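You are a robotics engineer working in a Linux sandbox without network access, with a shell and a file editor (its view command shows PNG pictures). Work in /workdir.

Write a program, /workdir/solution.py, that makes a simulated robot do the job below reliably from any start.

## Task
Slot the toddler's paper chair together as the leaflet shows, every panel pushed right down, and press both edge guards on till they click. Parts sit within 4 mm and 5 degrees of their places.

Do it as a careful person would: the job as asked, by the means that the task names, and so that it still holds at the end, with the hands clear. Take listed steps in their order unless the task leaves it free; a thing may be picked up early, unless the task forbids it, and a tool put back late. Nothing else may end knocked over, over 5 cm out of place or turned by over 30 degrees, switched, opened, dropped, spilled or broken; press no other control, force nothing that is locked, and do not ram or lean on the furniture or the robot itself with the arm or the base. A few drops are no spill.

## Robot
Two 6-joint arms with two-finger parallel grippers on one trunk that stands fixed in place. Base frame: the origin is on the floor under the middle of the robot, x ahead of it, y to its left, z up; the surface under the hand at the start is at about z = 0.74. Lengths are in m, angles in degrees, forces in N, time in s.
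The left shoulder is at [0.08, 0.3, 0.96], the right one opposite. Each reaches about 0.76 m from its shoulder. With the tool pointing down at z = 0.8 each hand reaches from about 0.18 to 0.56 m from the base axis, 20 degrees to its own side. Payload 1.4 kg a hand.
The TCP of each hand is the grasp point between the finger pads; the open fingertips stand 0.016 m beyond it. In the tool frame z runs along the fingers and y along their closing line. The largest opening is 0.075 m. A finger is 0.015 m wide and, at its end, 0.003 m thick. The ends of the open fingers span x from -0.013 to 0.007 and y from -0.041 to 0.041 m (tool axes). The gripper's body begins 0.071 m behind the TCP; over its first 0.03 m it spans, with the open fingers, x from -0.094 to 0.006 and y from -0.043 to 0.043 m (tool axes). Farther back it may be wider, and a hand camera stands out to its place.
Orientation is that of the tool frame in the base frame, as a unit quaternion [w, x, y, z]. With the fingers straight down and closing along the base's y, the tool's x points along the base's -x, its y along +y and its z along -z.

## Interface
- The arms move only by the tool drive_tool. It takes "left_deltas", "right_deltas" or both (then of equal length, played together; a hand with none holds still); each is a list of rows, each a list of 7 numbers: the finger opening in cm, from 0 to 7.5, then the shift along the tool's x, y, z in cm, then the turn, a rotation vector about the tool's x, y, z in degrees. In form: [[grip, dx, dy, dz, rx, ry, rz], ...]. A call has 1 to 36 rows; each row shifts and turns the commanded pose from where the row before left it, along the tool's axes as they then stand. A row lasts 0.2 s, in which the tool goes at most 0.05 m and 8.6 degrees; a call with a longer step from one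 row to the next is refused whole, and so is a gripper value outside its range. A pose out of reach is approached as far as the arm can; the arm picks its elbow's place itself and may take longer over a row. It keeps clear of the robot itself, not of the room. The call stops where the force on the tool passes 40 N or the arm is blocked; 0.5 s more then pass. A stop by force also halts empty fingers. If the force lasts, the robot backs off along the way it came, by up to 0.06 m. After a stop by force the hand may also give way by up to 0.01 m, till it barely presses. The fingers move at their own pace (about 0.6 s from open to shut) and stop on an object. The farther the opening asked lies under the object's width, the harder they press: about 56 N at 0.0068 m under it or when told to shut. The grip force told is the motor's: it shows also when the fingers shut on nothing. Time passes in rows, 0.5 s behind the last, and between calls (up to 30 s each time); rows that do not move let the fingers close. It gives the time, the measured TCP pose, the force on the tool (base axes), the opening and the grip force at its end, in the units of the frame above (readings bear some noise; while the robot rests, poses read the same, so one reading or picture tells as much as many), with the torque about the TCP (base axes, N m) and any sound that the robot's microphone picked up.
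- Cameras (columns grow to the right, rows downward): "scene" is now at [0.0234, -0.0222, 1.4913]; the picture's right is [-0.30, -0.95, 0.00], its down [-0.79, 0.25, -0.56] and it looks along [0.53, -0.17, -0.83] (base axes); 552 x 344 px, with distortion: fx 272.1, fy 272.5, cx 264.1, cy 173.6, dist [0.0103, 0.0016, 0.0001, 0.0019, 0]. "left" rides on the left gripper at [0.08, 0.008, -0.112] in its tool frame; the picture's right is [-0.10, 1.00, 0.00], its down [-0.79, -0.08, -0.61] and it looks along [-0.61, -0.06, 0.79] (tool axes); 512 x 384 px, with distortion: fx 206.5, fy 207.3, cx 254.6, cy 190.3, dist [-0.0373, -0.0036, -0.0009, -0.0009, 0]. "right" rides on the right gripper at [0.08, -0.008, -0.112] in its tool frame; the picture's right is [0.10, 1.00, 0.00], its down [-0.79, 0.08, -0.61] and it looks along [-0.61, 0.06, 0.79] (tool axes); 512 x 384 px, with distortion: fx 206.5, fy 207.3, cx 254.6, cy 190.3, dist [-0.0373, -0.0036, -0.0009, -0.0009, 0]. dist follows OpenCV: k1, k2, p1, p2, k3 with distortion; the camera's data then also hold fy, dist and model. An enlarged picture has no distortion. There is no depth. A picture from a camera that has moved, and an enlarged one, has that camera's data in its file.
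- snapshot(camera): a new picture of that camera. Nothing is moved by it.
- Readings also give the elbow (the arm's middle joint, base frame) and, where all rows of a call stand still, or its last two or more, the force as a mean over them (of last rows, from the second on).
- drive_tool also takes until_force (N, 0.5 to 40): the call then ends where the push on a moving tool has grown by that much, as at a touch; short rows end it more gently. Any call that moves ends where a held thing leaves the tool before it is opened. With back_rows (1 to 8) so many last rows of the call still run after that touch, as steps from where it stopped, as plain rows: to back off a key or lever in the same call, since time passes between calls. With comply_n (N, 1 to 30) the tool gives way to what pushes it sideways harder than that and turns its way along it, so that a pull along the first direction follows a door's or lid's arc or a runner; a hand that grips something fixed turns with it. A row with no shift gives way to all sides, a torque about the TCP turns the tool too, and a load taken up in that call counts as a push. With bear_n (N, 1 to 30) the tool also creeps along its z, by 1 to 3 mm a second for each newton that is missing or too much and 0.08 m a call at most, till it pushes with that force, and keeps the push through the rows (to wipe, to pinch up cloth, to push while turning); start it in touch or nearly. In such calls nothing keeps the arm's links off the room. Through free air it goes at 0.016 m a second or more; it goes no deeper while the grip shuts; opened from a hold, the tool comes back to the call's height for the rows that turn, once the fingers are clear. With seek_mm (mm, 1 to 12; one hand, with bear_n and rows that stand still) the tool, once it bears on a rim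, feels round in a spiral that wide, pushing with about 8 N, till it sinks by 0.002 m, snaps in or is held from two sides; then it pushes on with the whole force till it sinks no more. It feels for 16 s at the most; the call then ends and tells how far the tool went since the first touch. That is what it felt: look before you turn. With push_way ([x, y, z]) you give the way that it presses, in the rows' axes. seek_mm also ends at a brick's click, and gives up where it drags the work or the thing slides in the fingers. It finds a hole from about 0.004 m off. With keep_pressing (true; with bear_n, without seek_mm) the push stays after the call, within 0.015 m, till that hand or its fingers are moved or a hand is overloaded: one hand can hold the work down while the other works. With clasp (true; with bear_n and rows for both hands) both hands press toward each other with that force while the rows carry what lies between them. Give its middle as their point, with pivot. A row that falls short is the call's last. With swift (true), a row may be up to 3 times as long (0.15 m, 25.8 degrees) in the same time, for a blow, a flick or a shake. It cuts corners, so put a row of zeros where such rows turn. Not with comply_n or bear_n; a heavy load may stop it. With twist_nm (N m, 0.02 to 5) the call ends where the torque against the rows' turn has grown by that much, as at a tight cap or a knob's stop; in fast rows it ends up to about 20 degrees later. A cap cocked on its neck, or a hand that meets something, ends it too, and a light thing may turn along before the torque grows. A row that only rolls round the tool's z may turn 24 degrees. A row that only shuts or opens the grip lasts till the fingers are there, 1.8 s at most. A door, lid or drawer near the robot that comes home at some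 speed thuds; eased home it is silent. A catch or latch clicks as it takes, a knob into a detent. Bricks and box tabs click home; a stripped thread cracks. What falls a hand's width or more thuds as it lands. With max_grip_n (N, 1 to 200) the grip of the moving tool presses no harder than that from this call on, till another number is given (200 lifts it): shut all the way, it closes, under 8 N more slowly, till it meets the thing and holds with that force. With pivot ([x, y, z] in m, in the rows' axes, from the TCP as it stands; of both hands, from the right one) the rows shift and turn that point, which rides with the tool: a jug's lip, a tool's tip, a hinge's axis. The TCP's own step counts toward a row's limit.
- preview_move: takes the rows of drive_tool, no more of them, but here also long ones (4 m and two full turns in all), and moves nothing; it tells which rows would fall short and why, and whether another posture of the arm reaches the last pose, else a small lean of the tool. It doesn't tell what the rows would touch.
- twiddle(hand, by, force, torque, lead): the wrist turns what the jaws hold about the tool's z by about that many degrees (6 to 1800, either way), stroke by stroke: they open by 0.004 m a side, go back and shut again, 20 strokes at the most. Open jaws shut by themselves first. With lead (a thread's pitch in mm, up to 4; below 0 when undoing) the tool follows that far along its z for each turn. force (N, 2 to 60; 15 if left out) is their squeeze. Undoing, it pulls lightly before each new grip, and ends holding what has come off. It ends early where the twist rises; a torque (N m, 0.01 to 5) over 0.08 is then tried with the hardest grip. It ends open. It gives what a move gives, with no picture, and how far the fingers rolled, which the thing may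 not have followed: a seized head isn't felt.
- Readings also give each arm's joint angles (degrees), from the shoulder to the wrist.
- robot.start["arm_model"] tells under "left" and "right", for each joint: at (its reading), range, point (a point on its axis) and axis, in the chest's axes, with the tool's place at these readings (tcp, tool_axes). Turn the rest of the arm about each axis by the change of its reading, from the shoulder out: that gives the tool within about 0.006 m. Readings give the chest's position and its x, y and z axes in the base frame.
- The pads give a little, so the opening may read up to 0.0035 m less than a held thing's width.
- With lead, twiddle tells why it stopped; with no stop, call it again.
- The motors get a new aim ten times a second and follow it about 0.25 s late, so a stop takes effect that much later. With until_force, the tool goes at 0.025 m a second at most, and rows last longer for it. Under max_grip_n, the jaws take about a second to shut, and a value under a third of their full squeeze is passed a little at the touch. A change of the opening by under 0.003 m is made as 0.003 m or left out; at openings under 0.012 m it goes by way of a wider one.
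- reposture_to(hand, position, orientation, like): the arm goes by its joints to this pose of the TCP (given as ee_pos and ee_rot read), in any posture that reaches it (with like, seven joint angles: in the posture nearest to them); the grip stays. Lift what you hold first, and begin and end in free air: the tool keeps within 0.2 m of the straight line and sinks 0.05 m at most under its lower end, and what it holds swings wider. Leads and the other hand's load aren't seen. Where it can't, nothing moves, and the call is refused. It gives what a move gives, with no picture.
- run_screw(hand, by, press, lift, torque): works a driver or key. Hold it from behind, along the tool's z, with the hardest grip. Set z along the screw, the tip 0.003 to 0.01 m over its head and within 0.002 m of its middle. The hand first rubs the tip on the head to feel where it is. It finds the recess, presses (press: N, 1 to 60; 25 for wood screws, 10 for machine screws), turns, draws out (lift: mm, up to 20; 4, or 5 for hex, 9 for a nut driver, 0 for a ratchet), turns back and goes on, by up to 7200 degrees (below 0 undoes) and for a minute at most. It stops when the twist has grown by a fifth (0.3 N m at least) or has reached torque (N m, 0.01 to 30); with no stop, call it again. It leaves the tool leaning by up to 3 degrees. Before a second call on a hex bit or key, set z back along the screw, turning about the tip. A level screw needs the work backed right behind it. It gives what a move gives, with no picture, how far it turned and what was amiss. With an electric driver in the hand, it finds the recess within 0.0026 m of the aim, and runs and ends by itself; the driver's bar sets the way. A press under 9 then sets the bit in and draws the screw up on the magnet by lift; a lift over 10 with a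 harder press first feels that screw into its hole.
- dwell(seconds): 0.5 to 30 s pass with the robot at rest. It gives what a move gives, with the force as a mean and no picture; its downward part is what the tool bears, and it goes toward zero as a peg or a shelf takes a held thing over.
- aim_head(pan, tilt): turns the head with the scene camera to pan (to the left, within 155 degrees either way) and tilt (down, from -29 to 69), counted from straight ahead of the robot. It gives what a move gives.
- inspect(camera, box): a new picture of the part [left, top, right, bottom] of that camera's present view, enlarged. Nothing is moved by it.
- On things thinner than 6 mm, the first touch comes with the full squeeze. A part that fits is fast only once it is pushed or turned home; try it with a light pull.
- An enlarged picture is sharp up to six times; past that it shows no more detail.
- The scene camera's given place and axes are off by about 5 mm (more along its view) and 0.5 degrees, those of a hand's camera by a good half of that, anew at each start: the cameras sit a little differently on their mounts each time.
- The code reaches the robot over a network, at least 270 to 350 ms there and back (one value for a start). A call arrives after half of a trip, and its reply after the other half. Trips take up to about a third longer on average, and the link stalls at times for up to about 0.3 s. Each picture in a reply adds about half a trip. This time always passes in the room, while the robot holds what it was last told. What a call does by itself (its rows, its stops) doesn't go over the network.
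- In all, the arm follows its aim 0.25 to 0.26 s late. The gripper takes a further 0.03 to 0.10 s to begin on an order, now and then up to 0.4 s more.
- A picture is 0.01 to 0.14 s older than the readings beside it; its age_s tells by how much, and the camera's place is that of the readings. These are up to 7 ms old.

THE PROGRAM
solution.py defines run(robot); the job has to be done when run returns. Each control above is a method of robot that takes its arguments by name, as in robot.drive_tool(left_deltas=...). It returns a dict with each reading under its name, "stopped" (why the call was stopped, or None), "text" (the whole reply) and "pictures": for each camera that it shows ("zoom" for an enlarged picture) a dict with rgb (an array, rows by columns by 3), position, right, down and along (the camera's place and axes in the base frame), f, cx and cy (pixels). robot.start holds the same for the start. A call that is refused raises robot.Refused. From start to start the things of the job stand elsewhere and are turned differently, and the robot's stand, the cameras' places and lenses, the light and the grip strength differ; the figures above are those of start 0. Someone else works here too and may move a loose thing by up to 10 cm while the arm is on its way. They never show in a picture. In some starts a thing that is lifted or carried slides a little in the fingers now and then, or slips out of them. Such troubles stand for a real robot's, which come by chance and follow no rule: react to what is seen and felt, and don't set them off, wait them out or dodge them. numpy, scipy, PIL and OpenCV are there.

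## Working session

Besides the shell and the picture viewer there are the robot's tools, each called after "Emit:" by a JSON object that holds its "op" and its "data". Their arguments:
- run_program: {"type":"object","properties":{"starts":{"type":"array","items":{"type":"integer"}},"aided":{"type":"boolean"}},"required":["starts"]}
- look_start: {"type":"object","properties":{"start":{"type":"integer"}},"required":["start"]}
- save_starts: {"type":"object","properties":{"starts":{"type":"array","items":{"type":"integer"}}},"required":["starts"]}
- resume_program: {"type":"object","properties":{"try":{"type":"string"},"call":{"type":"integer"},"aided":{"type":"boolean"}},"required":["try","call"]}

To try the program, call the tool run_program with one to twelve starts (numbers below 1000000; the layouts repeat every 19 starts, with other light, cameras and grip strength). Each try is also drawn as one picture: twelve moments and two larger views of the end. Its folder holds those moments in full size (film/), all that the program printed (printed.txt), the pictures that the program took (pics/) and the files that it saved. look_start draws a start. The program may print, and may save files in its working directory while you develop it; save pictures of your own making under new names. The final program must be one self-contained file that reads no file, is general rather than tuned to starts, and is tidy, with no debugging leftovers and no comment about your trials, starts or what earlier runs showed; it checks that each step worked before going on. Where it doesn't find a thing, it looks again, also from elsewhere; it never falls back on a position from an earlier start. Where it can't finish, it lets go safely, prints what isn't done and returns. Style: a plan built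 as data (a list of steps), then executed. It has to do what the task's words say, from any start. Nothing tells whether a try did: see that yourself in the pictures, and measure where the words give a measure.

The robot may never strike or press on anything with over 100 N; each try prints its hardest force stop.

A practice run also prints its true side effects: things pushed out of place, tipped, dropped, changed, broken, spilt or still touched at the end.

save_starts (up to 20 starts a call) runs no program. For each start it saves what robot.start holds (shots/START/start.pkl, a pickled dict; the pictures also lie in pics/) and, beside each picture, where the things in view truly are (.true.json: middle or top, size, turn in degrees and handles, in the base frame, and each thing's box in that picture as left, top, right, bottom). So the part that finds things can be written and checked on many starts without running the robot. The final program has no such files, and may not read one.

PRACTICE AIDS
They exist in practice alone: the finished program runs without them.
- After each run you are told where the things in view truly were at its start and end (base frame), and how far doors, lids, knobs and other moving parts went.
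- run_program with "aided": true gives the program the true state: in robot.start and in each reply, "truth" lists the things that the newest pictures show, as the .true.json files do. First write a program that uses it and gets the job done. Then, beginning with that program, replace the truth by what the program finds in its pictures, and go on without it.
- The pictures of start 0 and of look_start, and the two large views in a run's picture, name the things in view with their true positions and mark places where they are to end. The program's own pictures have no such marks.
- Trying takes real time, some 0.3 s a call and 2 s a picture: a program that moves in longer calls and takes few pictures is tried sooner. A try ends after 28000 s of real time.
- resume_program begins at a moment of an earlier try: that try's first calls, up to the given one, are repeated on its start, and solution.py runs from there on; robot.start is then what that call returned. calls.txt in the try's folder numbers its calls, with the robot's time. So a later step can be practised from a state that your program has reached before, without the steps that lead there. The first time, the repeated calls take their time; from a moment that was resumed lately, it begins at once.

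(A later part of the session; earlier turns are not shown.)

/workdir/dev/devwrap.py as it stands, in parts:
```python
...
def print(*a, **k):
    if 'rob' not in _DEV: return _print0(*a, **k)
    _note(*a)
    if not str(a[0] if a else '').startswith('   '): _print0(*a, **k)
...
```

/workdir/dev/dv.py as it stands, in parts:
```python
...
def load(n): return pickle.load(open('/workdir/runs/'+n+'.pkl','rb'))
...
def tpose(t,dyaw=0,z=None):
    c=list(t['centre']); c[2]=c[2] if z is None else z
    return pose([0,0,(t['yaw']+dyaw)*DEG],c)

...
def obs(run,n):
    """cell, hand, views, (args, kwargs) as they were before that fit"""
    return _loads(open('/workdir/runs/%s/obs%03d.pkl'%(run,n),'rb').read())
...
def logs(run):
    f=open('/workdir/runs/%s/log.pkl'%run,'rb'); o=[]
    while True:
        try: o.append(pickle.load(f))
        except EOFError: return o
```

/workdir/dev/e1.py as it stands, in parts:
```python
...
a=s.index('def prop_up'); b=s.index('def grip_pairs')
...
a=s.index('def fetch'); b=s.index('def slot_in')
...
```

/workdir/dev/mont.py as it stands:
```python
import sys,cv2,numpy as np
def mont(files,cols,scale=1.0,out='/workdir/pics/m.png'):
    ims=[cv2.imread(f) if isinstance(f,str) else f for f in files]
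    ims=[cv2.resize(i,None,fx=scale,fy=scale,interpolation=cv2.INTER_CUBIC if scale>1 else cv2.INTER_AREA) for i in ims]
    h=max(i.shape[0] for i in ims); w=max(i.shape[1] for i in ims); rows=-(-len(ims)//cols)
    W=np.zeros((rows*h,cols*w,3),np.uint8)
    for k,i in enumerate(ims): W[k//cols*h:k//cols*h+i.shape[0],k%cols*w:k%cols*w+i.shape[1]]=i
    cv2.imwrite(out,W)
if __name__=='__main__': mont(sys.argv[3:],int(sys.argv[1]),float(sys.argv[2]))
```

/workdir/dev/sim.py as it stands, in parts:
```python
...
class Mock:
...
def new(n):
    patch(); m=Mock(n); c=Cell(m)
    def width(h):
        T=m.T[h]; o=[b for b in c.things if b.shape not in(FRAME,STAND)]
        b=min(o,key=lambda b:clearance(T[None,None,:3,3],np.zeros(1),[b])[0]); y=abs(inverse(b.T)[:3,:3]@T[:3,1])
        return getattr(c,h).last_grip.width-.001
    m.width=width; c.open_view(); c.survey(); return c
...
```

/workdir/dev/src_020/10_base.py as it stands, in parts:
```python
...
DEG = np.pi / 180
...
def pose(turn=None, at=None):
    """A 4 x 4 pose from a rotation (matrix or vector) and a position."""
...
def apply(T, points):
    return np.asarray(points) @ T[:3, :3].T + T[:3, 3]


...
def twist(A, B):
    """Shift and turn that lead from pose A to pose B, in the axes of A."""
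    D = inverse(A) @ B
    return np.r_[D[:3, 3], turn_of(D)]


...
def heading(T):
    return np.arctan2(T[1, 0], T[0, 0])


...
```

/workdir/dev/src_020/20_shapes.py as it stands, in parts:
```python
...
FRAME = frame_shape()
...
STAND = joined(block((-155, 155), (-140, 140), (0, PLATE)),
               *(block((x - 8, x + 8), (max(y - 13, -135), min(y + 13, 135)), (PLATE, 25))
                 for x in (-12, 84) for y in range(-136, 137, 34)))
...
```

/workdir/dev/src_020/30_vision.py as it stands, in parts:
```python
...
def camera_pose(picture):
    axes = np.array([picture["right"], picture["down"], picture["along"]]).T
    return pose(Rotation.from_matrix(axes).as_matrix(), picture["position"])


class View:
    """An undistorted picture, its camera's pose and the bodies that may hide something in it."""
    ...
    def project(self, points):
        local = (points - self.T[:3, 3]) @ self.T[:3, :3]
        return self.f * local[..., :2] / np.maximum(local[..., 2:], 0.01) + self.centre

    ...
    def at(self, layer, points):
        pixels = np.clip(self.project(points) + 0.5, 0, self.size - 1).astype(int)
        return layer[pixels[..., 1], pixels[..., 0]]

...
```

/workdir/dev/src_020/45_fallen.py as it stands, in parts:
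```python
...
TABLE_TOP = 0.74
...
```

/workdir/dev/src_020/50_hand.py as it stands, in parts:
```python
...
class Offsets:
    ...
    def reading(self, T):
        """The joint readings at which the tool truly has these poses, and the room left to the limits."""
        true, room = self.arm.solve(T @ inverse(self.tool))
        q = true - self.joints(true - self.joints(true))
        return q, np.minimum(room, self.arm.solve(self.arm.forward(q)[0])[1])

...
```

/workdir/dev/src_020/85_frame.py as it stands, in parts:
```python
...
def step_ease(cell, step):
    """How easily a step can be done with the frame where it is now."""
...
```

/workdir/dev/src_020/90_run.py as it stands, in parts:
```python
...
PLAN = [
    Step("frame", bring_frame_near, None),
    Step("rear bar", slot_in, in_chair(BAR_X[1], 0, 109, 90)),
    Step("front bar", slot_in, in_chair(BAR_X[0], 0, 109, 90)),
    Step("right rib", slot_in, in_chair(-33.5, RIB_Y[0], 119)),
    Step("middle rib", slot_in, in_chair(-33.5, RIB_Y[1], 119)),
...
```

```bash
cd /workdir/dev; cat > t70.py <<'E'
from sim import *
def find_edge(view, frame):
    ys, xs = np.arange(-0.5, 0.5, 0.01), np.arange(0.08, 0.5, 0.002)
    inner = apply(frame, list(itertools.product(np.linspace(-0.13, -0.02, 9), np.linspace(-0.06, 0.06, 9), [0])))
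    hue = np.median(np.diff(view.at(view.tones, inner)), axis=0)
    best=[]
    for slope in np.arange(-0.3,0.3,0.01):
        points = np.array([(x + slope * y, y, TABLE_TOP) for x in xs for y in ys]).reshape(len(xs), -1, 3)
        alike = (np.linalg.norm(np.diff(view.at(view.tones, points)) - hue, axis=2) < 0.08).mean(1)
        tone=view.at(view.tones, points)
        step = np.convolve(alike, np.r_[np.ones(8), -np.ones(8)]/8, 'same')[8:-8]
        best.append((step.max(), xs[8+step.argmax()], slope))
    return max(best),hue
ims=[]
for n in range(19):
    m=Mock(n); p=m.start['pictures']['scene']; v=View(p,camera_pose(p))
    g=lambda n:[t for t in m.truth if n in t['name']]
    F=tpose(g('frame')[0],90,.74); S=tpose(g('stand')[0],90,.74)
    (s,x,sl),hue=find_edge(v,F)
    front=lambda P:(P[:,0]-sl*P[:,1]-x).min()
    print(n,round(s,2),round(x,3),round(sl/DEG),hue,'frame',F[:2,3],round(heading(F)/DEG),'gap %.3f'%front(apply(F,FRAME.corners)),'stand gap %.3f'%front(apply(S,STAND.corners)),round(heading(S)/DEG))
    im=v.rgb[...,::-1].copy(); a,b=v.project(np.array([[x-.5*sl,-.5,.74],[x+.5*sl,.5,.74]])).astype(int); cv2.line(im,tuple(a.tolist()),tuple(b.tolist()),(0,0,255),1)
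    ims.append(cv2.resize(im,(300,187),interpolation=cv2.INTER_AREA))
ims.append(ims[0]*0)
cv2.imwrite('/workdir/pics/m.png',np.vstack([np.hstack(ims[k:k+4]) for k in range(0,20,4)]))
E
python3 t70.py
```

```text
0 0.78 0.184 0 [ 0.104 -0.077] frame [ 0.41  -0.103] 9 gap 0.060 stand gap 0.060 -4
1 0.92 0.342 1 [ 0.131 -0.06 ] frame [ 0.572 -0.097] -21 gap 0.049 stand gap 0.040 -3
2 0.8 0.19 0 [ 0.077 -0.09 ] frame [ 0.413 -0.021] 9 gap 0.057 stand gap 0.037 -10Traceback (most recent call last):
  File "/workdir/dev/t70.py", line 18, in <module>
    F=tpose(g('frame')[0],90,.74); S=tpose(g('stand')[0],90,.74)
                                           ~~~~~~~~~~^^^
IndexError: list index out of range
```

```bash
cd /workdir/dev; sed -i "s/S=tpose(g('stand')\[0\],90,.74)/S=tpose((g('stand') or g('frame'))[0],90,.74)/" t70.py; python3 t70.py
```

```text
0 0.78 0.184 0 [ 0.104 -0.077] frame [ 0.41  -0.103] 9 gap 0.060 stand gap 0.060 -4
1 0.92 0.342 1 [ 0.131 -0.06 ] frame [ 0.572 -0.097] -21 gap 0.049 stand gap 0.040 -3
2 0.8 0.19 0 [ 0.077 -0.09 ] frame [ 0.413 -0.021] 9 gap 0.057 stand gap 0.037 -10
3 0.85 0.178 -1 [ 0.101 -0.067] frame [0.374 0.083] 7 gap 0.035 stand gap 0.027 7
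4 0.77 0.196 0 [ 0.098 -0.13 ] frame [ 0.441 -0.021] -7 gap 0.083 stand gap 0.030 10
5 0.95 0.282 1 [ 0.123 -0.054] frame [0.481 0.047] -1 gap 0.049 stand gap 0.042 -1
6 0.91 0.234 0 [ 0.177 -0.043] frame [0.471 0.028] 3 gap 0.082 stand gap 0.038 5
7 0.89 0.24 -1 [ 0.117 -0.074] frame [ 0.448 -0.05 ] -2 gap 0.054 stand gap 0.046 0
8 0.81 0.19 0 [ 0.116 -0.082] frame [0.421 0.05 ] 4 gap 0.074 stand gap 0.067 4
9 0.93 0.334 0 [ 0.084 -0.107] frame [ 0.566 -0.082] 1 gap 0.081 stand gap 0.031 2
10 0.81 0.194 0 [ 0.087 -0.098] frame [ 0.428 -0.059] 2 gap 0.081 stand gap 0.019 -8
11 0.9 0.242 0 [ 0.122 -0.102] frame [ 0.492 -0.004] 3 gap 0.095 stand gap 0.040 -4
12 0.82 0.184 0 [ 0.122 -0.057] frame [0.414 0.015] -9 gap 0.064 stand gap 0.039 -3
13 0.94 0.292 0 [ 0.153 -0.057] frame [0.48  0.081] -9 gap 0.022 stand gap 0.013 -9
14 0.92 0.292 1 [ 0.144 -0.036] frame [0.496 0.012] -1 gap 0.054 stand gap 0.048 -1
15 0.87 0.242 0 [ 0.105 -0.108] frame [ 0.475 -0.088] -7 gap 0.071 stand gap 0.056 2
16 0.92 0.278 0 [ 0.11  -0.067] frame [0.493 0.143] 1 gap 0.064 stand gap 0.058 1
17 0.82 0.19 0 [ 0.065 -0.077] frame [0.444 0.027] 15 gap 0.079 stand gap 0.068 15
18 0.88 0.244 0 [ 0.111 -0.069] frame [0.431 0.017] -6 gap 0.026 stand gap 0.018 -6
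```

View /workdir/pics/m.png

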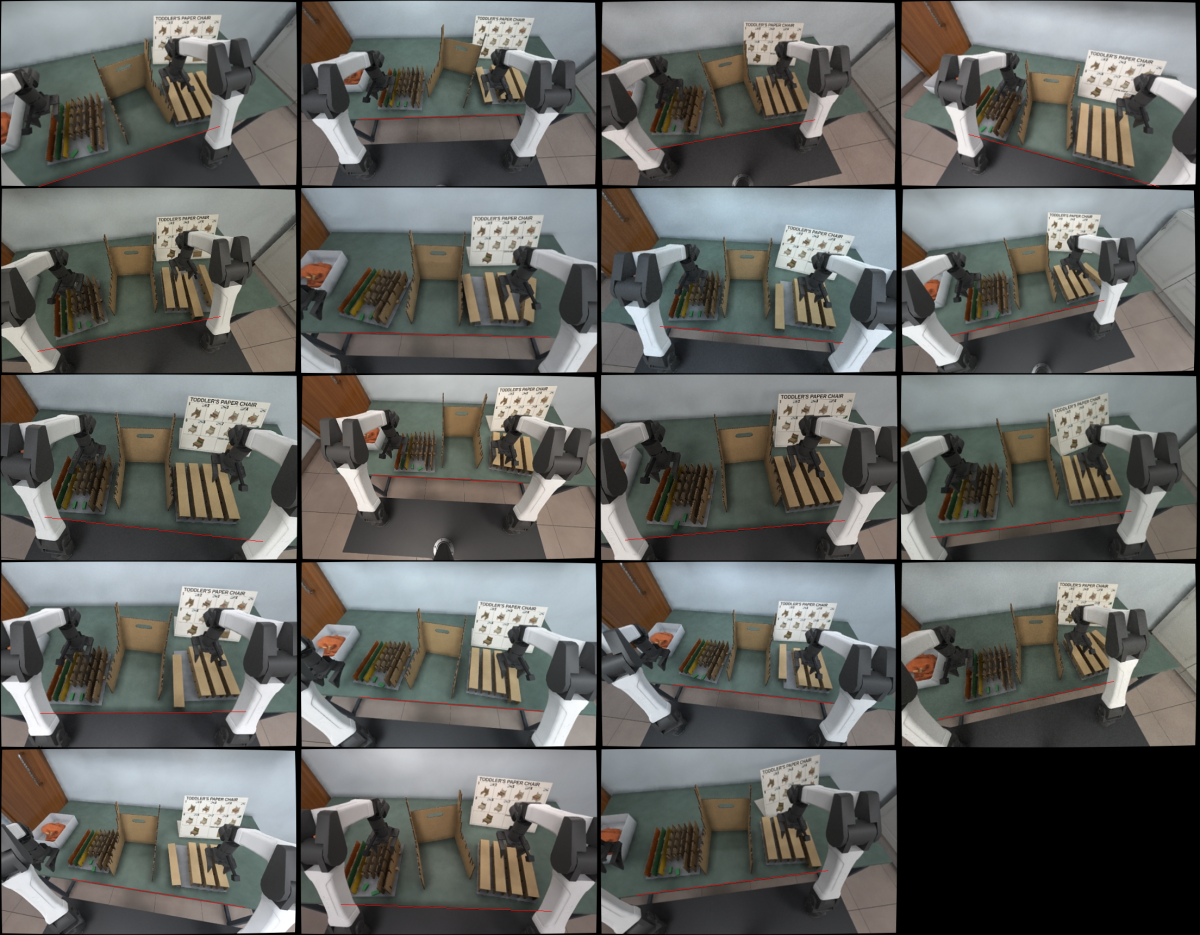

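```bash
cd /workdir/dev; cat > t71.py <<'E'
from sim import *
import sys
n=int(sys.argv[1]); c=new(n); home=c.frame.T
steps=[s for s in PLAN if s.place is not None]
for y,yaw in ((home[1,3],0),(home[1,3]+.03,0),(home[1,3],10),(home[1,3],-10)):
  for x in (.50,.48,.46,.44,.42,.40):
    c.frame.T=pose(Z*yaw*DEG,[x,y,.74])
    print(round(x,2),round(y,2),yaw,np.round([step_ease(c,s) for s in steps]).astype(int))
E
python3 t71.py 9; sed -n 1,158p src/40_arm.py | grep -n "span\|range\|comfort" | head -20; python3 -c "
import pickle
s=pickle.load(open('/workdir/shots/9/start.pkl','rb'))
print([j['range'] for j in s['arm_model']['left']['joints']] if 'joints' in s['arm_model']['left'] else s['arm_model']['left'].keys())"
```

```text
0.5 -0.08 0 [-7 12 12 12 12 12 12 12 -4 12 12 12 12 12]
0.48 -0.08 0 [-7 12 12 12 12 12 12 12  2 12 12 12 12 12]
0.46 -0.08 0 [-7 12 12 12 12 12 12 12 10 12 12 12 12 12]
0.44 -0.08 0 [-1 12 12 12 12 12 12 12 12 12 12 12 12 12]
0.42 -0.08 0 [ 1 12 12 12 12 12 12 12 12 12 12 12 12 12]
0.4 -0.08 0 [ 2 12 12 12 12 12 12 12 12 12 12 12 12 12]
0.5 -0.05 0 [-99  12  12  12  12  12  12  12  -2  12  12  12  12  12]
0.48 -0.05 0 [-99  12  12  12  12  12  12  12  -1  12  12  12  12  12]
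0.46 -0.05 0 [-99  12  12  12  12  12  12  12   9  12  12  12  12  12]
0.44 -0.05 0 [-99  12  12  12  12  12  12  12  12  12  12  12  12  12]
0.42 -0.05 0 [-99  12  12  12  12  12  12  12  12  12  12  12  12  12]
0.4 -0.05 0 [-99  12  12  12  12  12  12  12  12  12  12  12  12  12]
0.5 -0.08 10 [ -5  12  -3  12  12  12  12   2 -14  12  12  12  12  12]
0.48 -0.08 10 [-3 12 -1 12 12 12 12 10 -9 12 12 12 12 12]
0.46 -0.08 10 [ 5 12  1 12 12 12 12 12 -5 12 12 12 12 12]
0.44 -0.08 10 [ 8 12  2 12 12 12 12 12  6 12 12 12 12 12]
0.42 -0.08 10 [ 0 12  4 12 12 12 12 12 11 12 12 12 12 12]
0.4 -0.08 10 [-6 12  5 12 12 12 12 12 12 12 12 12 12 12]
0.5 -0.08 -10 [-20  12  12  12  12  12  12  12   6  12  12  12  12  12]
0.48 -0.08 -10 [-14  12  12  12  12  12  12  12  12  12  12  12  12  12]
0.46 -0.08 -10 [-7 12 12 12 12 12 12 12 12 12 12 12 12 12]
0.44 -0.08 -10 [-7 12 12 12 12 12 12 12 12 12 12 12 12 12]
0.42 -0.08 -10 [-7 12 12 12 12 12 12 12 12 12 12 12 12 12]
0.4 -0.08 -10 [-4 12 12 12 12 12 12 12 12 12 12 12 12 12]
48:        self.limits = np.array(model["range"])[JOINTS] * DEG
49:        self.span = self.limits.T + np.array([[5, 55, 22, 5, 15, 5], [-6] * 6]) * DEG  # for corners of a path
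95:    def comfort(self, T):
dict_keys(['at', 'range', 'point', 'axis', 'slides', 'tcp', 'tool_axes'])
```

```bash
cd /workdir; grep -n "####" runs/020_start47/notes.txt | tr '\n' ' '; awk '/#### 12/,0' runs/020_start47/notes.txt | cut -c1-170 | head -70
```

```text
1:   #### 0 frame 34:   #### 1 rear bar 49:   #### 2 front bar 65:   #### 3 right rib 82:   #### 4 middle rib 97:   #### 5 left rib 113:   #### 6 channel 164:   #### 7 channel 180:   #### 8 channel 195:   #### 9 channel 385:   #### 10 green slat 415:   #### 11 yellow slat 633:   #### 12 red slat    #### 12 red slat
   edge grip 12.0
   meeting left 0 -15 [0.34 0.12 0.97] first [-90.   0.  12.] [ 0.42  0.   -0.91] 6 3.2 second [ 0. -4.  0.] [ 0.    1.   -0.09] True 35
obs 986 l hand 3.6 -0.4 0.2 0.4 0.3 0.3 | hold  | all 0.85/469 0.66/507 part 0.75/100 0.81/113 | fr 0.2 -0.4 
obs 990 l hand -0.0 0.5 -0.2 0.1 -0.1 -0.0 | hold  | all 0.86/442 0.62/494 part 0.80/86 0.81/100 | fr -0.0 -0.2
obs 995 l hand 1.4 -0.4 -0.0 0.1 0.1 0.1 | hold 0.4 -0.4 -0.6 0.1 -0.3 -0.2 | all 0.91/385 0.63/348 part 0.59/34 0.84/94 | fr -0.5 -0.3
   meeting left 0 -15 [0.34 0.12 0.97] first [-91.  -0.  14.] [ 0.43 -0.   -0.9 ] 6 3.2 second [ 0. -4.  0.] [ 0.    1.   -0.09] True 38
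obs 998 l hand -2.5 0.5 2.4 -0.0 0.3 -0.2 | hold -1.0 0.1 5.1 -0.1 -1.0 -0.6 | all 0.78/1252 0.68/711 part 0.68/31 0.68/60 | fr 3.5 -1.4 
obs 1001 r hand -2.6 -2.7 -4.9 0.3 -0.1 0.4 | hold  | all 0.87/329 0.67/439 part 0.97/58 0.82/61 | fr -0.6 -0.9
obs 1004 r hand 1.5 -0.0 -1.2 0.0 0.1 0.1 | hold  | all 0.88/330 0.66/366 part 0.95/59 0.82/61 | fr -0.5 -0.2
   watch left [ -3. 164. 112.] [  4.  42.  58.  28.  19. 108.] 1.0 20
obs 1016 l hand 7.4 -5.4 4.7 -0.2 0.3 -0.9 | hold  | all 0.79/1601 0.64/1344 part 0.42/62 0.24/58 | fr 1.4 1.2 -
   guesses [0.87]
   measured 0.87 ['0.82/22', '0.90/40', '0.88/57']
obs 1024 l hand -3.9 -0.2 -6.2 0.4 -0.4 -0.2 | hold  | all 0.76/1591 0.71/1247 part 0.43/68 0.72/65 | fr 1.5 6.7 -
   guesses [0.73]
   measured 0.73 ['0.57/21', '0.60/45', '0.88/64']
obs 1030 l hand -0.2 0.5 -1.9 0.1 -0.1 -0.0 | hold  | all 0.76/1588 0.73/1237 part 0.47/68 0.80/65 | fr -0.0 0.3 
   guesses [0.76]
   measured 0.76 ['0.70/23', '0.76/45', '0.79/66']
   lowered 72 [-0.1  0.1 70.4 -0.1 -0.2 -0. ]
   lowered 52 [-0.4 -0.7 56.2  0.8  0.4  0. ]
   lowered 36 [ 0.5  0.6 34.  -0.2  0.  -0.2]
   lowered 19 [-1.  -0.3 20.4 -0.1  0.  -0.1]
obs 1040 l hand -1.4 -0.2 -0.3 0.0 -0.0 -0.2 | hold  | all 0.75/1338 0.70/1116 part 0.67/113 0.83/78 | fr 0.3 0.1 0
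   guesses [0.79]
   measured 0.79 ['0.83/48', '0.73/64', '0.81/80']
   over notches [-0.4 -0.9 21.2 -0.   0.  -0.1]
   drawn [-15.    1.3  -6.4] 4
obs 1046 l hand 1.1 -0.3 0.3 0.0 -0.1 0.1 | hold  | all 0.71/1446 0.66/1010 part 0.42/156 0.49/94 | fr 0.4 0.1 0
   guesses [0.78 0.77 0.77 0.78 0.68]
   measured 0.78 ['0.76/67', '0.72/78', '0.85/100']
   seated 0.78 [ 0.4 -0.6 14.2  0.2 -0.3  0. ]
obs 1049 r hand -8.5 -4.4 8.6 -0.0 -0.6 -0.7 | hold  | all 0.74/406 0.61/241 part 0.76/86 0.68/93 | fr 0.4 -10.1
obs 1055 r hand -0.0 0.1 0.8 -0.1 0.1 0.1 | hold  | all 0.78/331 0.59/203 part 0.76/86 0.66/73 | fr -0.2 0.1 
obs 1068 l hand 1.2 -0.2 2.5 -0.1 -0.0 0.2 | hold  | all 0.74/1330 0.70/1221 part 0.56/109 0.88/57 | fr 0.6 8.8 -
   guesses [0.85]
   measured 0.85 ['0.90/48', '0.82/60', '0.85/62']
   over notches [-4.4 -0.7 20.3  0.5 -0.3 -0. ]
obs 1075 l hand -1.0 -0.2 -0.5 0.0 -0.1 -0.1 | hold  | all 0.76/1386 0.69/1259 part 0.75/106 0.76/58 | fr -0.4 0.7 
   guesses [0.79]
   measured 0.79 ['0.88/48', '0.75/61', '0.76/58']
   over notches [ 1.7 -0.6 19.7  0.4 -0.5 -0. ]
obs 1080 l hand -1.0 0.3 -0.6 0.0 -0.0 -0.2 | hold  | all 0.75/1373 0.69/1257 part 0.51/109 0.86/58 | fr -0.4 0.3 
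   guesses [0.8]
   measured 0.8 ['0.84/50', '0.70/64', '0.86/58']
   over notches [ 0.3 -0.6 20.2  0.2 -0.7 -0.1]
   drawn [-14.    2.2  -3.7] 15
obs 1086 l hand 0.7 0.1 -0.4 0.0 0.0 0.1 | hold  | all 0.73/1497 0.65/1172 part 0.43/156 0.38/82 | fr 0.5 0.2 0
   guesses [0.76 0.75 0.76 0.83 0.61]
   measured 0.83 ['0.80/66', '0.76/78', '0.90/97']
   seated 0.83 [-1.  -0.5 15.  -0.1 -0.7 -0. ]
obs 1089 r hand 0.0 0.0 0.0 0.0 0.0 0.0 | hold  | all 0.60/366 0.52/218 part 0.85/87 0.76/92 | fr 0.3 0.7 -
red slat: the frame is not where it was
   found frame 0.65
   found frame 0.67
   found frame 0.64
   found frame 0.69
   found frame 0.44
   found stand 0.57
   found stand 0.39
   found stand 0.2
   found stand 0.17
   found stand 0.26
   channel [ 0.307 -0.214  0.776] 0.29/103 0.33/40
   channel [ 0.349 -0.291  0.776] 0.25/95 0.43/30
   channel [ 0.394 -0.269  0.776] 0.14/76 0.09/22
   channel [ 0.304 -0.254  0.775] 0.21/86 0.32/34
   channel [ 0.324 -0.24   0.775] 0.21/58 0.55/11
   channel [ 0.328 -0.267  0.776] 0.20/66 0.45/11
```

```bash
cd /workdir/dev; cat t40.py; cat t22.py; python3 t40.py 020_start47 1030 1092 slat | tail -40; python3 t40.py 020_start47 1030 1092 frame | tail -20
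```

```text
"""truth changes: t40.py run a b key"""
from dv import *
run=sys.argv[1]; a,b=map(int,sys.argv[2:4]); key=sys.argv[4]; last=[]
for n,name,k,r,cmd in logs(run):
    if n>b: break
    s=[(t['centre'],t['yaw'],t['tilt']) for t in r.get('truth') or [] if key in t['name']]
    new=[x for x in s if not any(np.abs(np.subtract(x[0],y[0])).max()<.0025 and abs(x[2]-y[2])<3 for y in last)]
    if n>=a and new: print(n,name[:6],[(x[0],len(y)) for x,y in k.items() if 'deltas' in x],r.get('clock'),new,r.get('heard') or '')
    last=[y for y in last if not any(np.abs(np.subtract(x[0],y[0])).max()<.0025 for x in new)]+new
from dv import *
run=sys.argv[1]; a,b=map(int,sys.argv[2:4]); side=sys.argv[4] if len(sys.argv)>4 else 'right'
for n,name,k,r,cmd in logs(run):
    if a<=n<=b:
        print(n,name,{x:(len(y) if 'deltas' in x else y) for x,y in k.items()},'grip',k.get(side+'_deltas',[[None]])[-1][0],'t',r.get('clock'),np.array(r.get(side+'_ee_pos',[0])),'F',r.get(side+'_contact_force'),'op',r.get(side+'_opening'),r.get(side+'_gripper_force'),r.get('stopped'))
        if r.get('truth') and len(sys.argv)>5:
            for t in r['truth']:
                if sys.argv[5] in t['name']: print('      ',t['name'],t['centre'],t.get('yaw'),t.get('tilt'))
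1031 drive_ [('r', 1)] 1794.5 [([0.508, -0.089, 1.127], -92.0, 1)] 
1034 drive_ [('r', 1)] 1797.8 [([0.508, -0.089, 1.116], -92.0, 0)] 
1035 drive_ [('r', 1)] 1798.9 [([0.507, -0.09, 1.102], -92.0, 1)] 
1036 drive_ [('r', 2)] 1800.3 [([0.508, -0.09, 1.08], -92.0, 0)] 
1037 drive_ [('r', 1)] 1801.4 [([0.507, -0.09, 1.067], -92.0, 1)] 
1041 drive_ [('r', 1)] 1805.9 [([0.509, -0.09, 1.064], -92.0, 2)] 
1042 drive_ [('r', 3)] 1807.3 [([0.508, -0.09, 1.06], -92.0, 0)] 
1071 drive_ [('r', 1)] 1843.3 [([0.507, -0.093, 1.066], -92.0, 1)] 
```

```bash
cd /workdir/dev; cat > t72.py <<'E'
from dv import *
run=sys.argv[1]; a,b=map(int,sys.argv[2:4]); side=sys.argv[4]; key=sys.argv[5]
for n,name,k,r,cmd in logs(run):
    if a<=n<=b and name=='drive_tool' and r.get('truth'):
        f=[t for t in r['truth'] if 'frame' in t['name']]; s=sorted([t for t in r['truth'] if key in t['name']],key=lambda t:-t['centre'][2])[:1]
        print(n,[x[0]+str(len(y)) for x,y in k.items() if 'deltas' in x],np.array(r.get(side+'_ee_pos',[0])),r.get(side+'_contact_force'),r.get(side+'_opening'),[(t['centre'],t['yaw'],t['tilt']) for t in f+s],r.get('stopped') or '')
E
python3 t72.py 020_start47 1036 1092 right slat
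```

```text
1036 ['r2'] [ 0.506 -0.084  1.09 ] [-0.8, 0.3, -1.8] 0.0511 [([0.381, -0.098, 0.912], -92.0, 0), ([0.508, -0.09, 1.08], -92.0, 0)] 
1037 ['r1'] [ 0.504 -0.083  1.077] [0.7, 0.1, 0.7] 0.0511 [([0.381, -0.098, 0.912], -92.0, 0), ([0.507, -0.09, 1.067], -92.0, 1)] 
1041 ['r1'] [ 0.503 -0.083  1.075] [-0.6, -1.4, 0.0] 0.0551 [([0.381, -0.098, 0.912], -92.0, 0), ([0.509, -0.09, 1.064], -92.0, 2)] 
1042 ['r3'] [ 0.488 -0.082  1.068] [0.3, -0.3, 0.5] 0.0583 [([0.381, -0.098, 0.912], -92.0, 0), ([0.508, -0.09, 1.06], -92.0, 0)] 
1043 ['r5'] [ 0.448 -0.082  1.07 ] [0.9, 0.4, -0.7] 0.0583 [([0.381, -0.098, 0.912], -92.0, 0), ([0.508, -0.09, 1.06], -92.0, 0)] 
1047 ['r5'] [ 0.431 -0.1    1.083] [0.2, 0.4, -0.8] 0.0641 [([0.381, -0.098, 0.912], -92.0, 0), ([0.508, -0.09, 1.06], -92.0, 0)] 
1050 ['r2'] [ 0.458 -0.101  1.083] [-1.1, -1.0, -1.4] 0.0641 [([0.381, -0.098, 0.912], -92.0, 0), ([0.508, -0.09, 1.06], -92.0, 0)] 
1051 ['r1'] [ 0.46  -0.098  1.083] [0.2, -0.4, 0.4] 0.0641 [([0.381, -0.098, 0.912], -92.0, 0), ([0.508, -0.09, 1.06], -92.0, 0)] 
1052 ['r1'] [ 0.46  -0.099  1.083] [0.1, 0.1, 0.2] 0.0641 [([0.381, -0.098, 0.912], -92.0, 0), ([0.508, -0.09, 1.06], -92.0, 0)] 
1053 ['r1'] [ 0.46  -0.099  1.081] [-0.5, 0.2, 0.4] 0.0641 [([0.381, -0.098, 0.912], -92.0, 0), ([0.508, -0.09, 1.06], -92.0, 0)] 
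1056 ['r1'] [ 0.459 -0.101  1.081] [0.3, 1.2, -0.3] 0.0641 [([0.381, -0.098, 0.912], -92.0, 0), ([0.508, -0.09, 1.06], -92.0, 0)] 
1057 ['r3'] [ 0.502 -0.102  1.071] [0.1, -0.2, -0.2] 0.0641 [([0.381, -0.098, 0.912], -92.0, 0), ([0.508, -0.09, 1.06], -92.0, 0)] 
1058 ['r1'] [ 0.504 -0.099  1.072] [0.0, 0.4, 0.8] 0.0641 [([0.381, -0.098, 0.912], -92.0, 0), ([0.508, -0.09, 1.06], -92.0, 0)] 
1059 ['r1'] [ 0.504 -0.099  1.073] [-0.4, -0.4, 0.7] 0.0641 [([0.381, -0.098, 0.912], -92.0, 0), ([0.508, -0.09, 1.06], -92.0, 0)] 
1060 ['r1'] [ 0.503 -0.1    1.069] [-0.1, -0.2, -0.7] 0.0641 [([0.381, -0.098, 0.912], -92.0, 0), ([0.508, -0.09, 1.06], -92.0, 0)] 
1061 ['r1'] [ 0.503 -0.099  1.071] [0.5, -0.2, 0.8] 0.0508 [([0.381, -0.098, 0.912], -92.0, 0), ([0.508, -0.09, 1.06], -92.0, 0)] 
1062 ['r1'] [ 0.503 -0.1    1.071] [0.1, -0.1, -1.1] 0.0508 [([0.381, -0.098, 0.912], -92.0, 0), ([0.508, -0.09, 1.061], -92.0, 0)] 
1063 ['r1'] [ 0.504 -0.099  1.073] [-0.3, 0.2, 0.8] 0.0508 [([0.381, -0.098, 0.912], -92.0, 0), ([0.508, -0.09, 1.062], -92.0, 1)] 
1064 ['r1'] [ 0.504 -0.101  1.074] [0.6, -0.3, -0.2] 0.0508 [([0.381, -0.098, 0.912], -92.0, 0), ([0.508, -0.09, 1.063], -92.0, 0)] 
1065 ['r1'] [ 0.503 -0.098  1.076] [-0.4, -0.1, 1.0] 0.0508 [([0.381, -0.098, 0.912], -92.0, 0), ([0.508, -0.089, 1.066], -92.0, 0)] 
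1069 ['r1'] [ 0.504 -0.101  1.077] [0.6, 0.5, -0.5] 0.0508 [([0.38, -0.098, 0.912], -92.0, 0), ([0.507, -0.09, 1.066], -92.0, 1)] 
1070 ['r1'] [ 0.504 -0.103  1.077] [1.1, -0.6, 0.2] 0.0508 [([0.381, -0.098, 0.912], -92.0, 0), ([0.508, -0.092, 1.066], -92.0, 0)] 
1071 ['r1'] [ 0.503 -0.103  1.077] [0.5, 0.1, 0.6] 0.0508 [([0.38, -0.098, 0.912], -92.0, 0), ([0.507, -0.093, 1.066], -92.0, 1)] 
1072 ['r1'] [ 0.503 -0.103  1.075] [-0.3, -0.8, -0.2] 0.0508 [([0.38, -0.098, 0.912], -92.0, 0), ([0.507, -0.093, 1.065], -92.0, 0)] 
1076 ['r1'] [ 0.503 -0.102  1.075] [-0.1, -0.5, -0.3] 0.0508 [([0.38, -0.098, 0.912], -92.0, 0), ([0.507, -0.093, 1.065], -92.0, 0)] 
1077 ['r1'] [ 0.502 -0.101  1.076] [0.1, 0.2, -0.6] 0.0508 [([0.38, -0.098, 0.912], -92.0, 0), ([0.507, -0.092, 1.065], -93.0, 0)] 
1081 ['r1'] [ 0.502 -0.101  1.075] [0.1, -0.7, 0.4] 0.0547 [([0.381, -0.098, 0.912], -92.0, 0), ([0.509, -0.091, 1.063], -92.0, 1)] 
1082 ['r3'] [ 0.488 -0.099  1.072] [0.7, 0.2, 1.0] 0.0576 [([0.381, -0.098, 0.912], -92.0, 0), ([0.508, -0.091, 1.06], -92.0, 0)] 
1083 ['r5'] [ 0.447 -0.102  1.078] [0.8, 0.4, 0.2] 0.0576 [([0.381, -0.098, 0.912], -92.0, 0), ([0.508, -0.091, 1.06], -92.0, 0)] 
1087 ['r2'] [ 0.443 -0.091  1.087] [0.1, -0.6, -0.6] 0.0637 [([0.381, -0.098, 0.912], -92.0, 0), ([0.508, -0.091, 1.06], -92.0, 0)] 
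1090 ['r3'] [ 0.397 -0.094  1.101] [0.6, -0.5, 0.5] 0.0637 [([0.381, -0.098, 0.912], -92.0, 0), ([0.508, -0.091, 1.06], -92.0, 0)] 
1091 ['l18'] [ 0.397 -0.093  1.101] [0.9, -0.1, 0.5] 0.0637 [([0.381, -0.098, 0.912], -92.0, 0), ([0.508, -0.091, 1.06], -92.0, 0)] 
1092 ['r18'] [ 0.198 -0.603  1.014] [-1.8, 0.7, -0.9] 0.0637 [([0.381, -0.098, 0.912], -92.0, 0), ([0.508, -0.091, 1.06], -92.0, 0)] 
```

```bash
cd /workdir/dev; cat t3.py; python3 t3.py 1.3 020_start47:1016 020_start47:1024 020_start47:1049; awk '/#### 9/,/#### 12/' ../runs/020_start47/notes.txt | grep -v "   channel \[" | grep -v "^obs" | cut -c1-110 | uniq | head -120 | tr '\n' ';' | sed 's/   found//g' | cut -c1-3500
```

```text
from dv import *
ims=[]
for a in sys.argv[2:]:
    r,n=a.split(':'); t0=time.process_time(); cell,hand,views=refit(r,int(n)); print(round(time.process_time()-t0,1))
    ims+=[draw(v,cell.things,s=float(sys.argv[1])) for v in views]
mont(ims,2 if float(sys.argv[1])>1.1 else 4)
020_start47 1016 7.4 -5.4 4.7 -0.2 0.3 -0.9 [array([  0.77, 763.  ]), array([  0.81, 838.  ]), array([   0.64, 1344.  ])]
1.5
020_start47 1024 -3.9 -0.2 -6.2 0.4 -0.4 -0.2 [array([  0.73, 770.  ]), array([  0.79, 821.  ]), array([   0.71, 1247.  ])]
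1.4
020_start47 1049 -8.5 -4.4 8.6 -0.0 -0.6 -0.7 [array([  0.74, 406.  ]), array([  0.61, 241.  ])]
1.0
   #### 9 channel;channel: the channel is not found; frame 0.83; stand 0.89;   glimpsed channel 3 [ 0.424 -0.095  0.873];   glimpsed channel -3 [ 0.424 -0.095  0.873];   glimpsed channel -1 [ 0.424 -0.095  0.873];   glimpsed channel 0 None; frame 0.83; stand 0.89;   glimpsed channel -1 [ 0.424 -0.096  0.873];   watch right [   5. -157.  126.] [-25.  40.  82.  63.  67. -53.] 10.0 20;   glimpsed channel 6 [ 0.424 -0.094  0.873];   watch left [ -5. 165. 199.] [ 46.  24.  71.  56.  74. -66.] 10.3 20;   glimpsed channel 3 [ 0.424 -0.094  0.873];   watch right [   5. -134.  127.] [ -28.   54.   53.   53.   42. -106.] 11.5 20;   glimpsed channel -1 [ 0.424 -0.095  0.873];   watch right [ -98. -145.  195.] [-38.  40.  62.  45.  57. -84.] 13.1 10; frame 0.84; stand 0.89;   glimpsed channel -14 [ 0.423 -0.098  0.873];   watch right [   5. -157.  126.] [-25.  40.  83.  62.  67. -53.] 9.9 20;   glimpsed channel -10 [ 0.423 -0.097  0.874];   watch right [   5. -134.  127.] [-20.  42.  74.  36.  47. -97.] 11.4 20;   glimpsed channel -15 [ 0.423 -0.097  0.874];   watch right [   5. -134.  127.] [ -28.   50.   58.   51.   44. -108.] 11.5 20;   glimpsed channel -2 [ 0.422 -0.097  0.874];   watch right [ -98. -145.  195.] [-39.  40.  62.  44.  57. -84.] 13.1 10;channel: the channel is not found; frame 0.83; stand 0.9;   glimpsed channel -2 [ 0.424 -0.095  0.874];   glimpsed channel -9 [ 0.423 -0.095  0.873];   glimpsed channel -3 [ 0.734 -0.572  0.865];   glimpsed channel -3 [ 0.424 -0.095  0.874]; frame 0.84; stand 0.88;   glimpsed channel -5 [ 0.495 -0.166  1.031];   watch right [   5. -157.  126.] [-25.  40.  83.  62.  66. -53.] 9.9 20;   glimpsed channel 2 [ 0.775 -0.594  0.851];   watch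 right [   5. -134.  127.] [-21.  42.  75.  34.  46. -96.] 11.4 20;   glimpsed channel -8 [ 0.424 -0.094  0.873];   watch right [   5. -134.  127.] [ -28.   49.   59.   50.   45. -107.] 11.4 20;   glimpsed channel 2 [ 0.424 -0.094  0.873];   watch right [ -98. -145.  195.] [-39.  40.  62.  44.  57. -84.] 13.1 10; frame 0.83; stand 0.9;   glimpsed channel -13 [ 0.422 -0.098  0.873];   watch right [   5. -157.  126.] [-25.  40.  83.  62.  66. -53.] 9.9 20;   glimpsed channel -9 [ 0.422 -0.097  0.873];   watch right [   5. -134.  127.] [-21.  42.  75.  34.  46. -96.] 11.4 20;   glimpsed channel -14 [ 0.423 -0.096  0.874];   watch right [   5. -134.  127.] [ -28.   49.   60.   50.   45. -107.] 11.4 20;   glimpsed channel 1 [ 0.422 -0.097  0.874];   watch right [ -98. -145.  195.] [-39.  40.  63.  43.  57. -84.] 13.1 11;channel: the channel is not found; frame 0.83; stand 0.9;channel: no way is found to get hold of the channel; frame 0.83; stand 0.9;   glimpsed channel -15 [ 0.423 -0.095  0.873]; frame 0.83; stand 0.89;   glimpsed channel -13 [ 0.423 -0.098  0.873];   watch right [  -8. -182.  334.] [  -5.   32.   47.   72.   60. -109.] 11.3 20; frame 0.83; stand 0.89;   glimpsed channel -16 [ 0.422 -0.098  0.873];   watch right [  -8. -182.  334.] [  -5.   34.   45.   73.   59. -108.] 11.3 20;channel: the channel is not found;Not done: channel;TRUE in place 8 worst 2.3 ; off: [' guard [  3 283  15] 15 90'];== checkpoint 9 call 653 clock 1128.9 01:12:34;   #### 10 green slat;   edge grip 11.8;   meeting left 0 -15 [0.34 0.   0.97] first [-90.   0.  12.] [ 0.42  0.   -0.91] 6 3.2 second [ 0. -4.  0.] [;   meeting left 0 -15 [0.34 0.   0.97] first [-90.   0.  13.] [ 0.42  0.   -0.91] 6 3.2 second [ 0. -4.  0.] [;   watch left [-11. 215. 109.] [ 14.   5.  98.  16.  49. -44.] 
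```

View /workdir/pics/m.png

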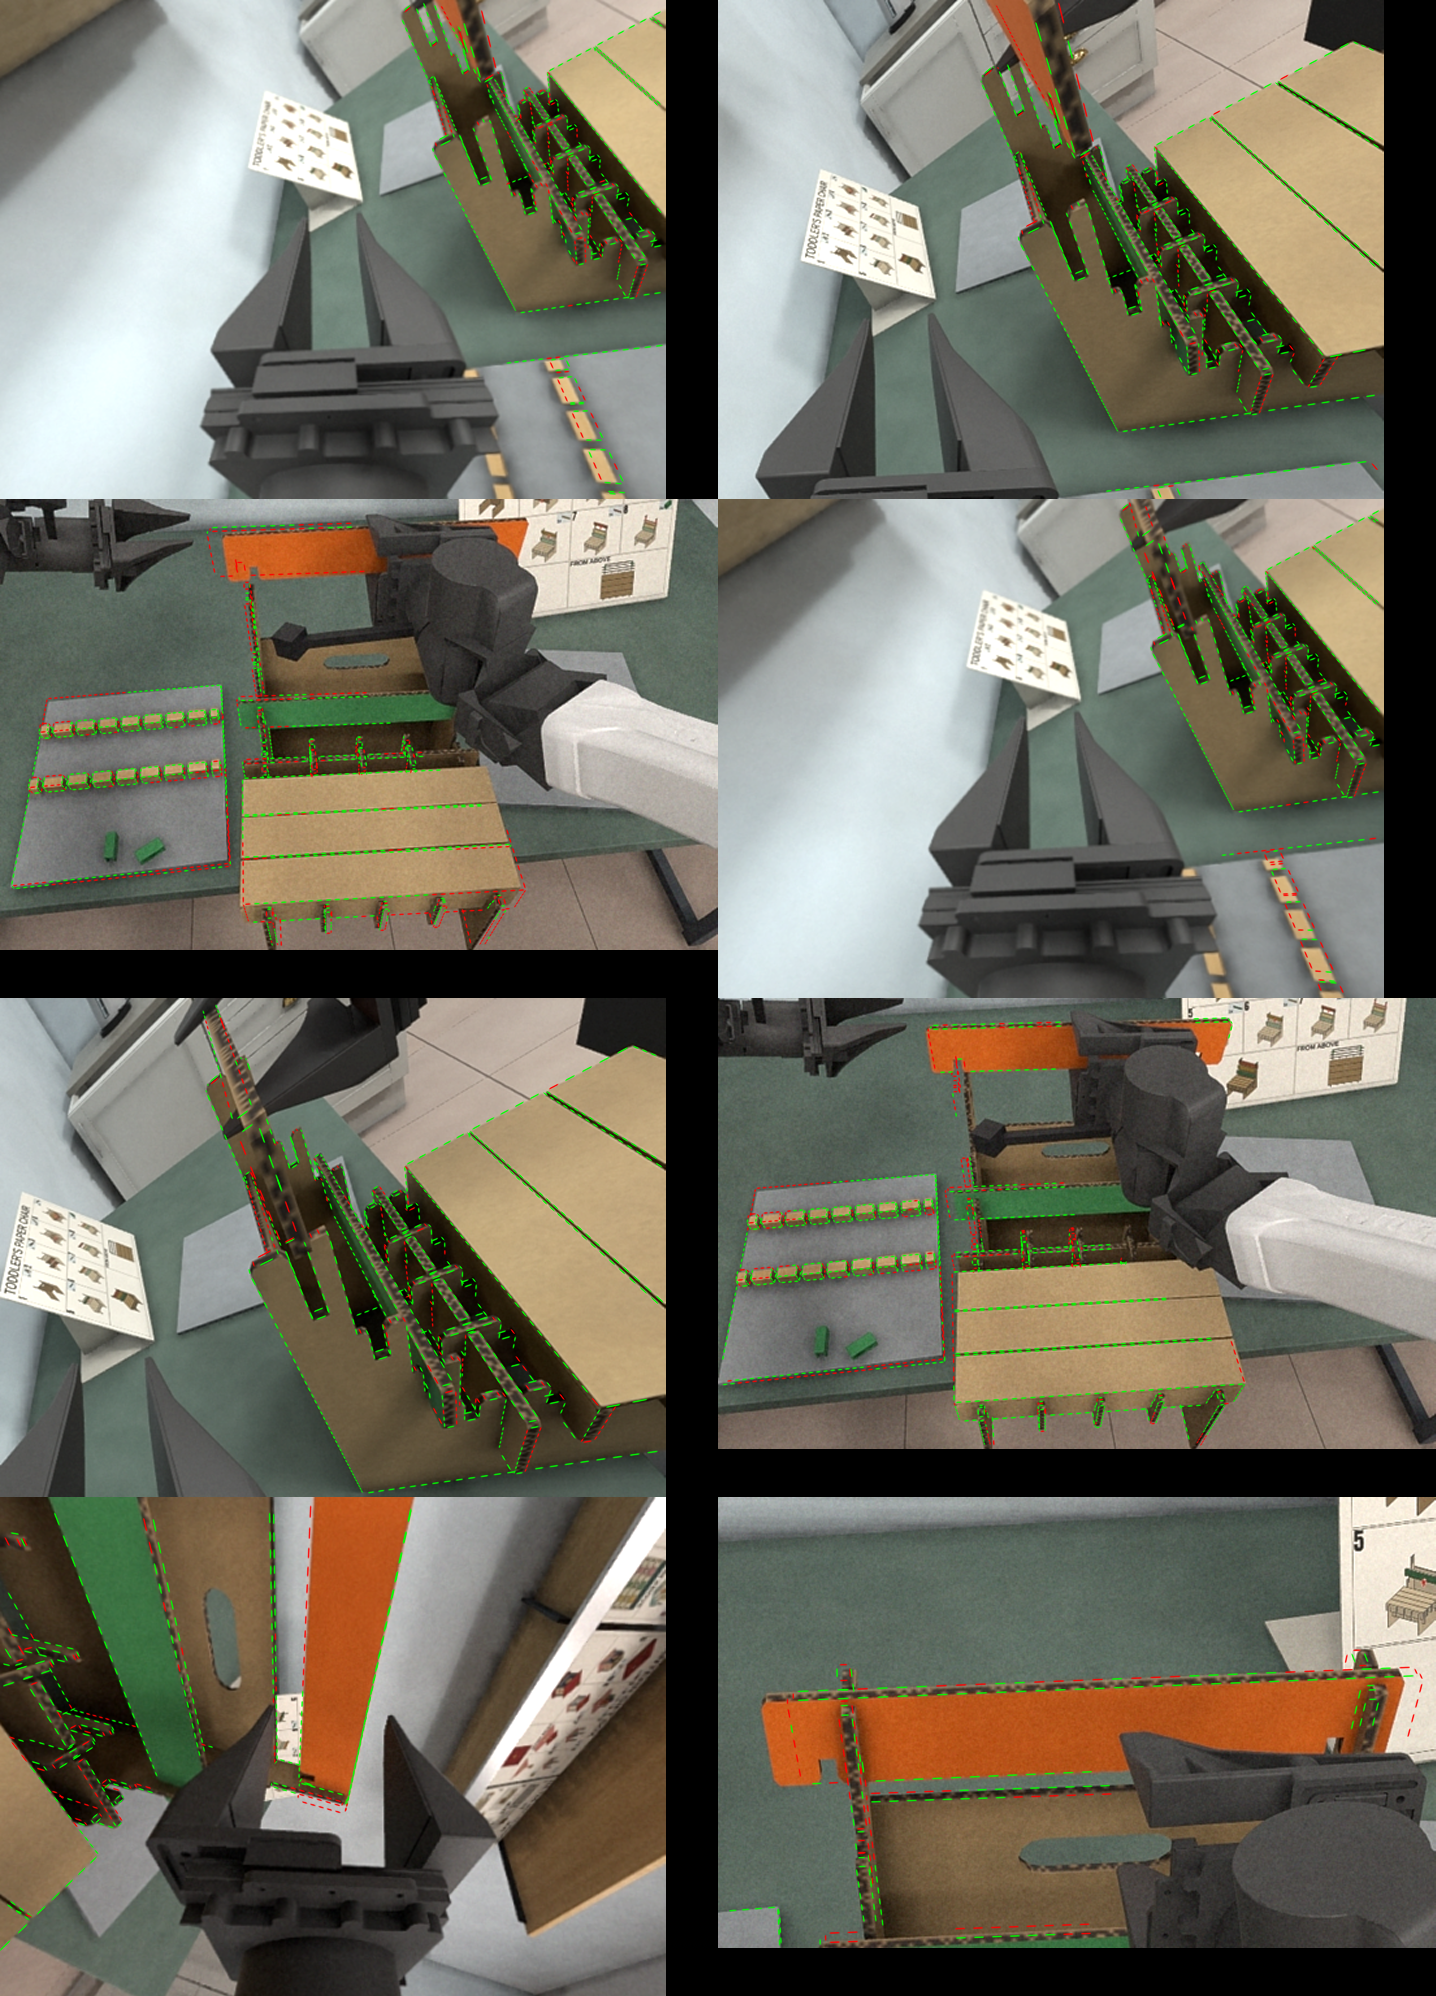

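```bash
cd /workdir/dev; awk '/#### 11/,/#### 12/' ../runs/020_start47/notes.txt | grep -v "   channel \[" | grep -v "^obs\|watch\|glimpsed" | cut -c1-70 | tr '\n' ';' | sed 's/   found//g' | cut -c1-1800; echo; cat > t73.py <<'E'
from dv import *
run=sys.argv[1]
fs=sorted(glob.glob(f'/workdir/runs/{run}/obs*.pkl'),key=lambda f:int(f.split('obs')[-1][:-4])); last=None
for f in fs[::int(sys.argv[2])]:
    n=int(f.split('obs')[-1][:-4]); cell,hand,views,_=obs(run,n)
    if last is None or abs(cell.head_fix-last).max()>1e-9:
        print(n,tw(twist(np.eye(4),cell.head_fix)),cell.reading.get('head pan, tilt'),cell.stand.T[:3,3],cell.frame.T[:3,3],round(heading(cell.frame.T)/DEG,1)); last=cell.head_fix
E
python3 t73.py 020_start47 2
```

```text
   #### 11 yellow slat;   edge grip 12.0;   meeting left 0 -15 [0.34 0.12 0.97] first [-90.   0.  12.] [ 0.42  ;   meeting left 0 -60 [0.34 0.06 1.  ] first [-91.  -0.  12.] [ 0.43  ;   TEST DROP ('yellow slat', 'carry', 1, 5) 10;call 723 drive_tool ['heard: thud'];call 724 drive_tool ['heard: thud, thud'];yellow slat: the yellow slat slipped out of the left hand; frame 0.82; stand 0.88; frame 0.82; stand 0.86; frame 0.83; stand 0.87;yellow slat: the yellow slat is not found; frame 0.83; stand 0.89; frame 0.83; stand 0.89; frame 0.84; stand 0.88;yellow slat: the yellow slat is not found; frame 0.83; stand 0.89; frame 0.83; stand 0.87; frame 0.84; stand 0.89;yellow slat: the yellow slat is not found; frame 0.83; stand 0.88; frame 0.84; stand 0.88; frame 0.77; stand 0.77;yellow slat: the yellow slat is not found;Not done: yellow slat;TRUE in place 9 worst 2.3 ; off: ['k slat [-224  201 -691] -27 90', 'h;== checkpoint 11 call 983 clock 1718.8 01:39:17;   #### 12 red slat;

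12 -1.3 -0.8 0.8 0.1 0.4 -0.4 [0.0, 53.0] [0.528 0.226 0.74 ] [ 0.575 -0.084  0.74 ] 2.6
39 -1.3 -0.7 0.9 0.0 0.4 -0.4 [0.0, 53.0] [0.527 0.226 0.74 ] [ 0.442 -0.097  0.74 ] 5.2
65 -1.3 -0.7 1.0 -0.0 0.3 -0.3 [0.0, 53.0] [0.527 0.227 0.74 ] [ 0.382 -0.1    0.74 ] -1.7
287 -1.3 -1.0 -0.2 -0.0 0.3 -0.3 [8.0, 57.9] [0.527 0.229 0.74 ] [ 0.384 -0.096  0.742] -1.9
306 -1.3 -1.0 -0.3 -0.0 0.3 -0.3 [-6.1, 50.0] [0.526 0.228 0.74 ] [ 0.383 -0.097  0.742] -1.9
456 -1.3 -1.2 -1.3 -0.0 0.3 -0.3 [7.9, 58.0] [0.526 0.229 0.741] [ 0.384 -0.097  0.742] -1.9
490 -1.3 -1.3 -1.5 -0.0 0.3 -0.3 [-6.0, 50.0] [0.525 0.228 0.741] [ 0.383 -0.098  0.742] -1.9
542 -1.3 -1.3 -1.6 -0.1 0.3 -0.3 [8.0, 58.0] [0.526 0.229 0.741] [ 0.383 -0.097  0.742] -1.9
576 -1.3 -1.4 -1.8 -0.1 0.3 -0.3 [-5.9, 50.1] [0.525 0.228 0.741] [ 0.382 -0.098  0.742] -1.8
651 -1.3 -1.4 -2.0 -0.1 0.3 -0.3 [-6.0, 49.9] [0.524 0.229 0.741] [ 0.382 -0.097  0.742] -1.8
760 -1.3 -1.5 -2.3 -0.1 0.3 -0.3 [7.9, 58.0] [0.525 0.229 0.741] [ 0.383 -0.097  0.741] -1.9
784 -1.3 -1.4 -2.2 -0.1 0.3 -0.3 [-6.0, 50.0] [0.524 0.229 0.741] [ 0.382 -0.097  0.741] -1.9
824 -1.3 -1.4 -2.3 -0.1 0.3 -0.3 [8.0, 57.9] [0.525 0.229 0.741] [ 0.383 -0.097  0.741] -1.9
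848 -1.3 -1.4 -2.1 -0.1 0.3 -0.3 [-6.0, 50.0] [0.524 0.229 0.741] [ 0.382 -0.097  0.741] -1.9
888 -1.3 -1.4 -2.2 -0.1 0.3 -0.3 [8.0, 58.0] [0.525 0.229 0.741] [ 0.383 -0.097  0.741] -1.9
912 -1.3 -1.4 -2.1 -0.1 0.3 -0.3 [-5.9, 50.0] [0.524 0.229 0.741] [ 0.382 -0.097  0.741] -1.9
952 -1.3 -1.6 -3.2 -0.1 0.2 -0.3 [7.9, 58.0] [0.525 0.229 0.741] [ 0.384 -0.096  0.741] -2.0
976 -1.3 -1.9 -4.4 -0.1 0.2 -0.2 [-5.9, 50.1] [0.524 0.229 0.741] [ 0.384 -0.096  0.741] -2.0
1118 -1.3 -2.1 -4.8 -0.0 0.2 -0.2 [-0.1, 53.1] [0.524 0.228 0.738] [ 0.39  -0.092  0.737] -0.9
```

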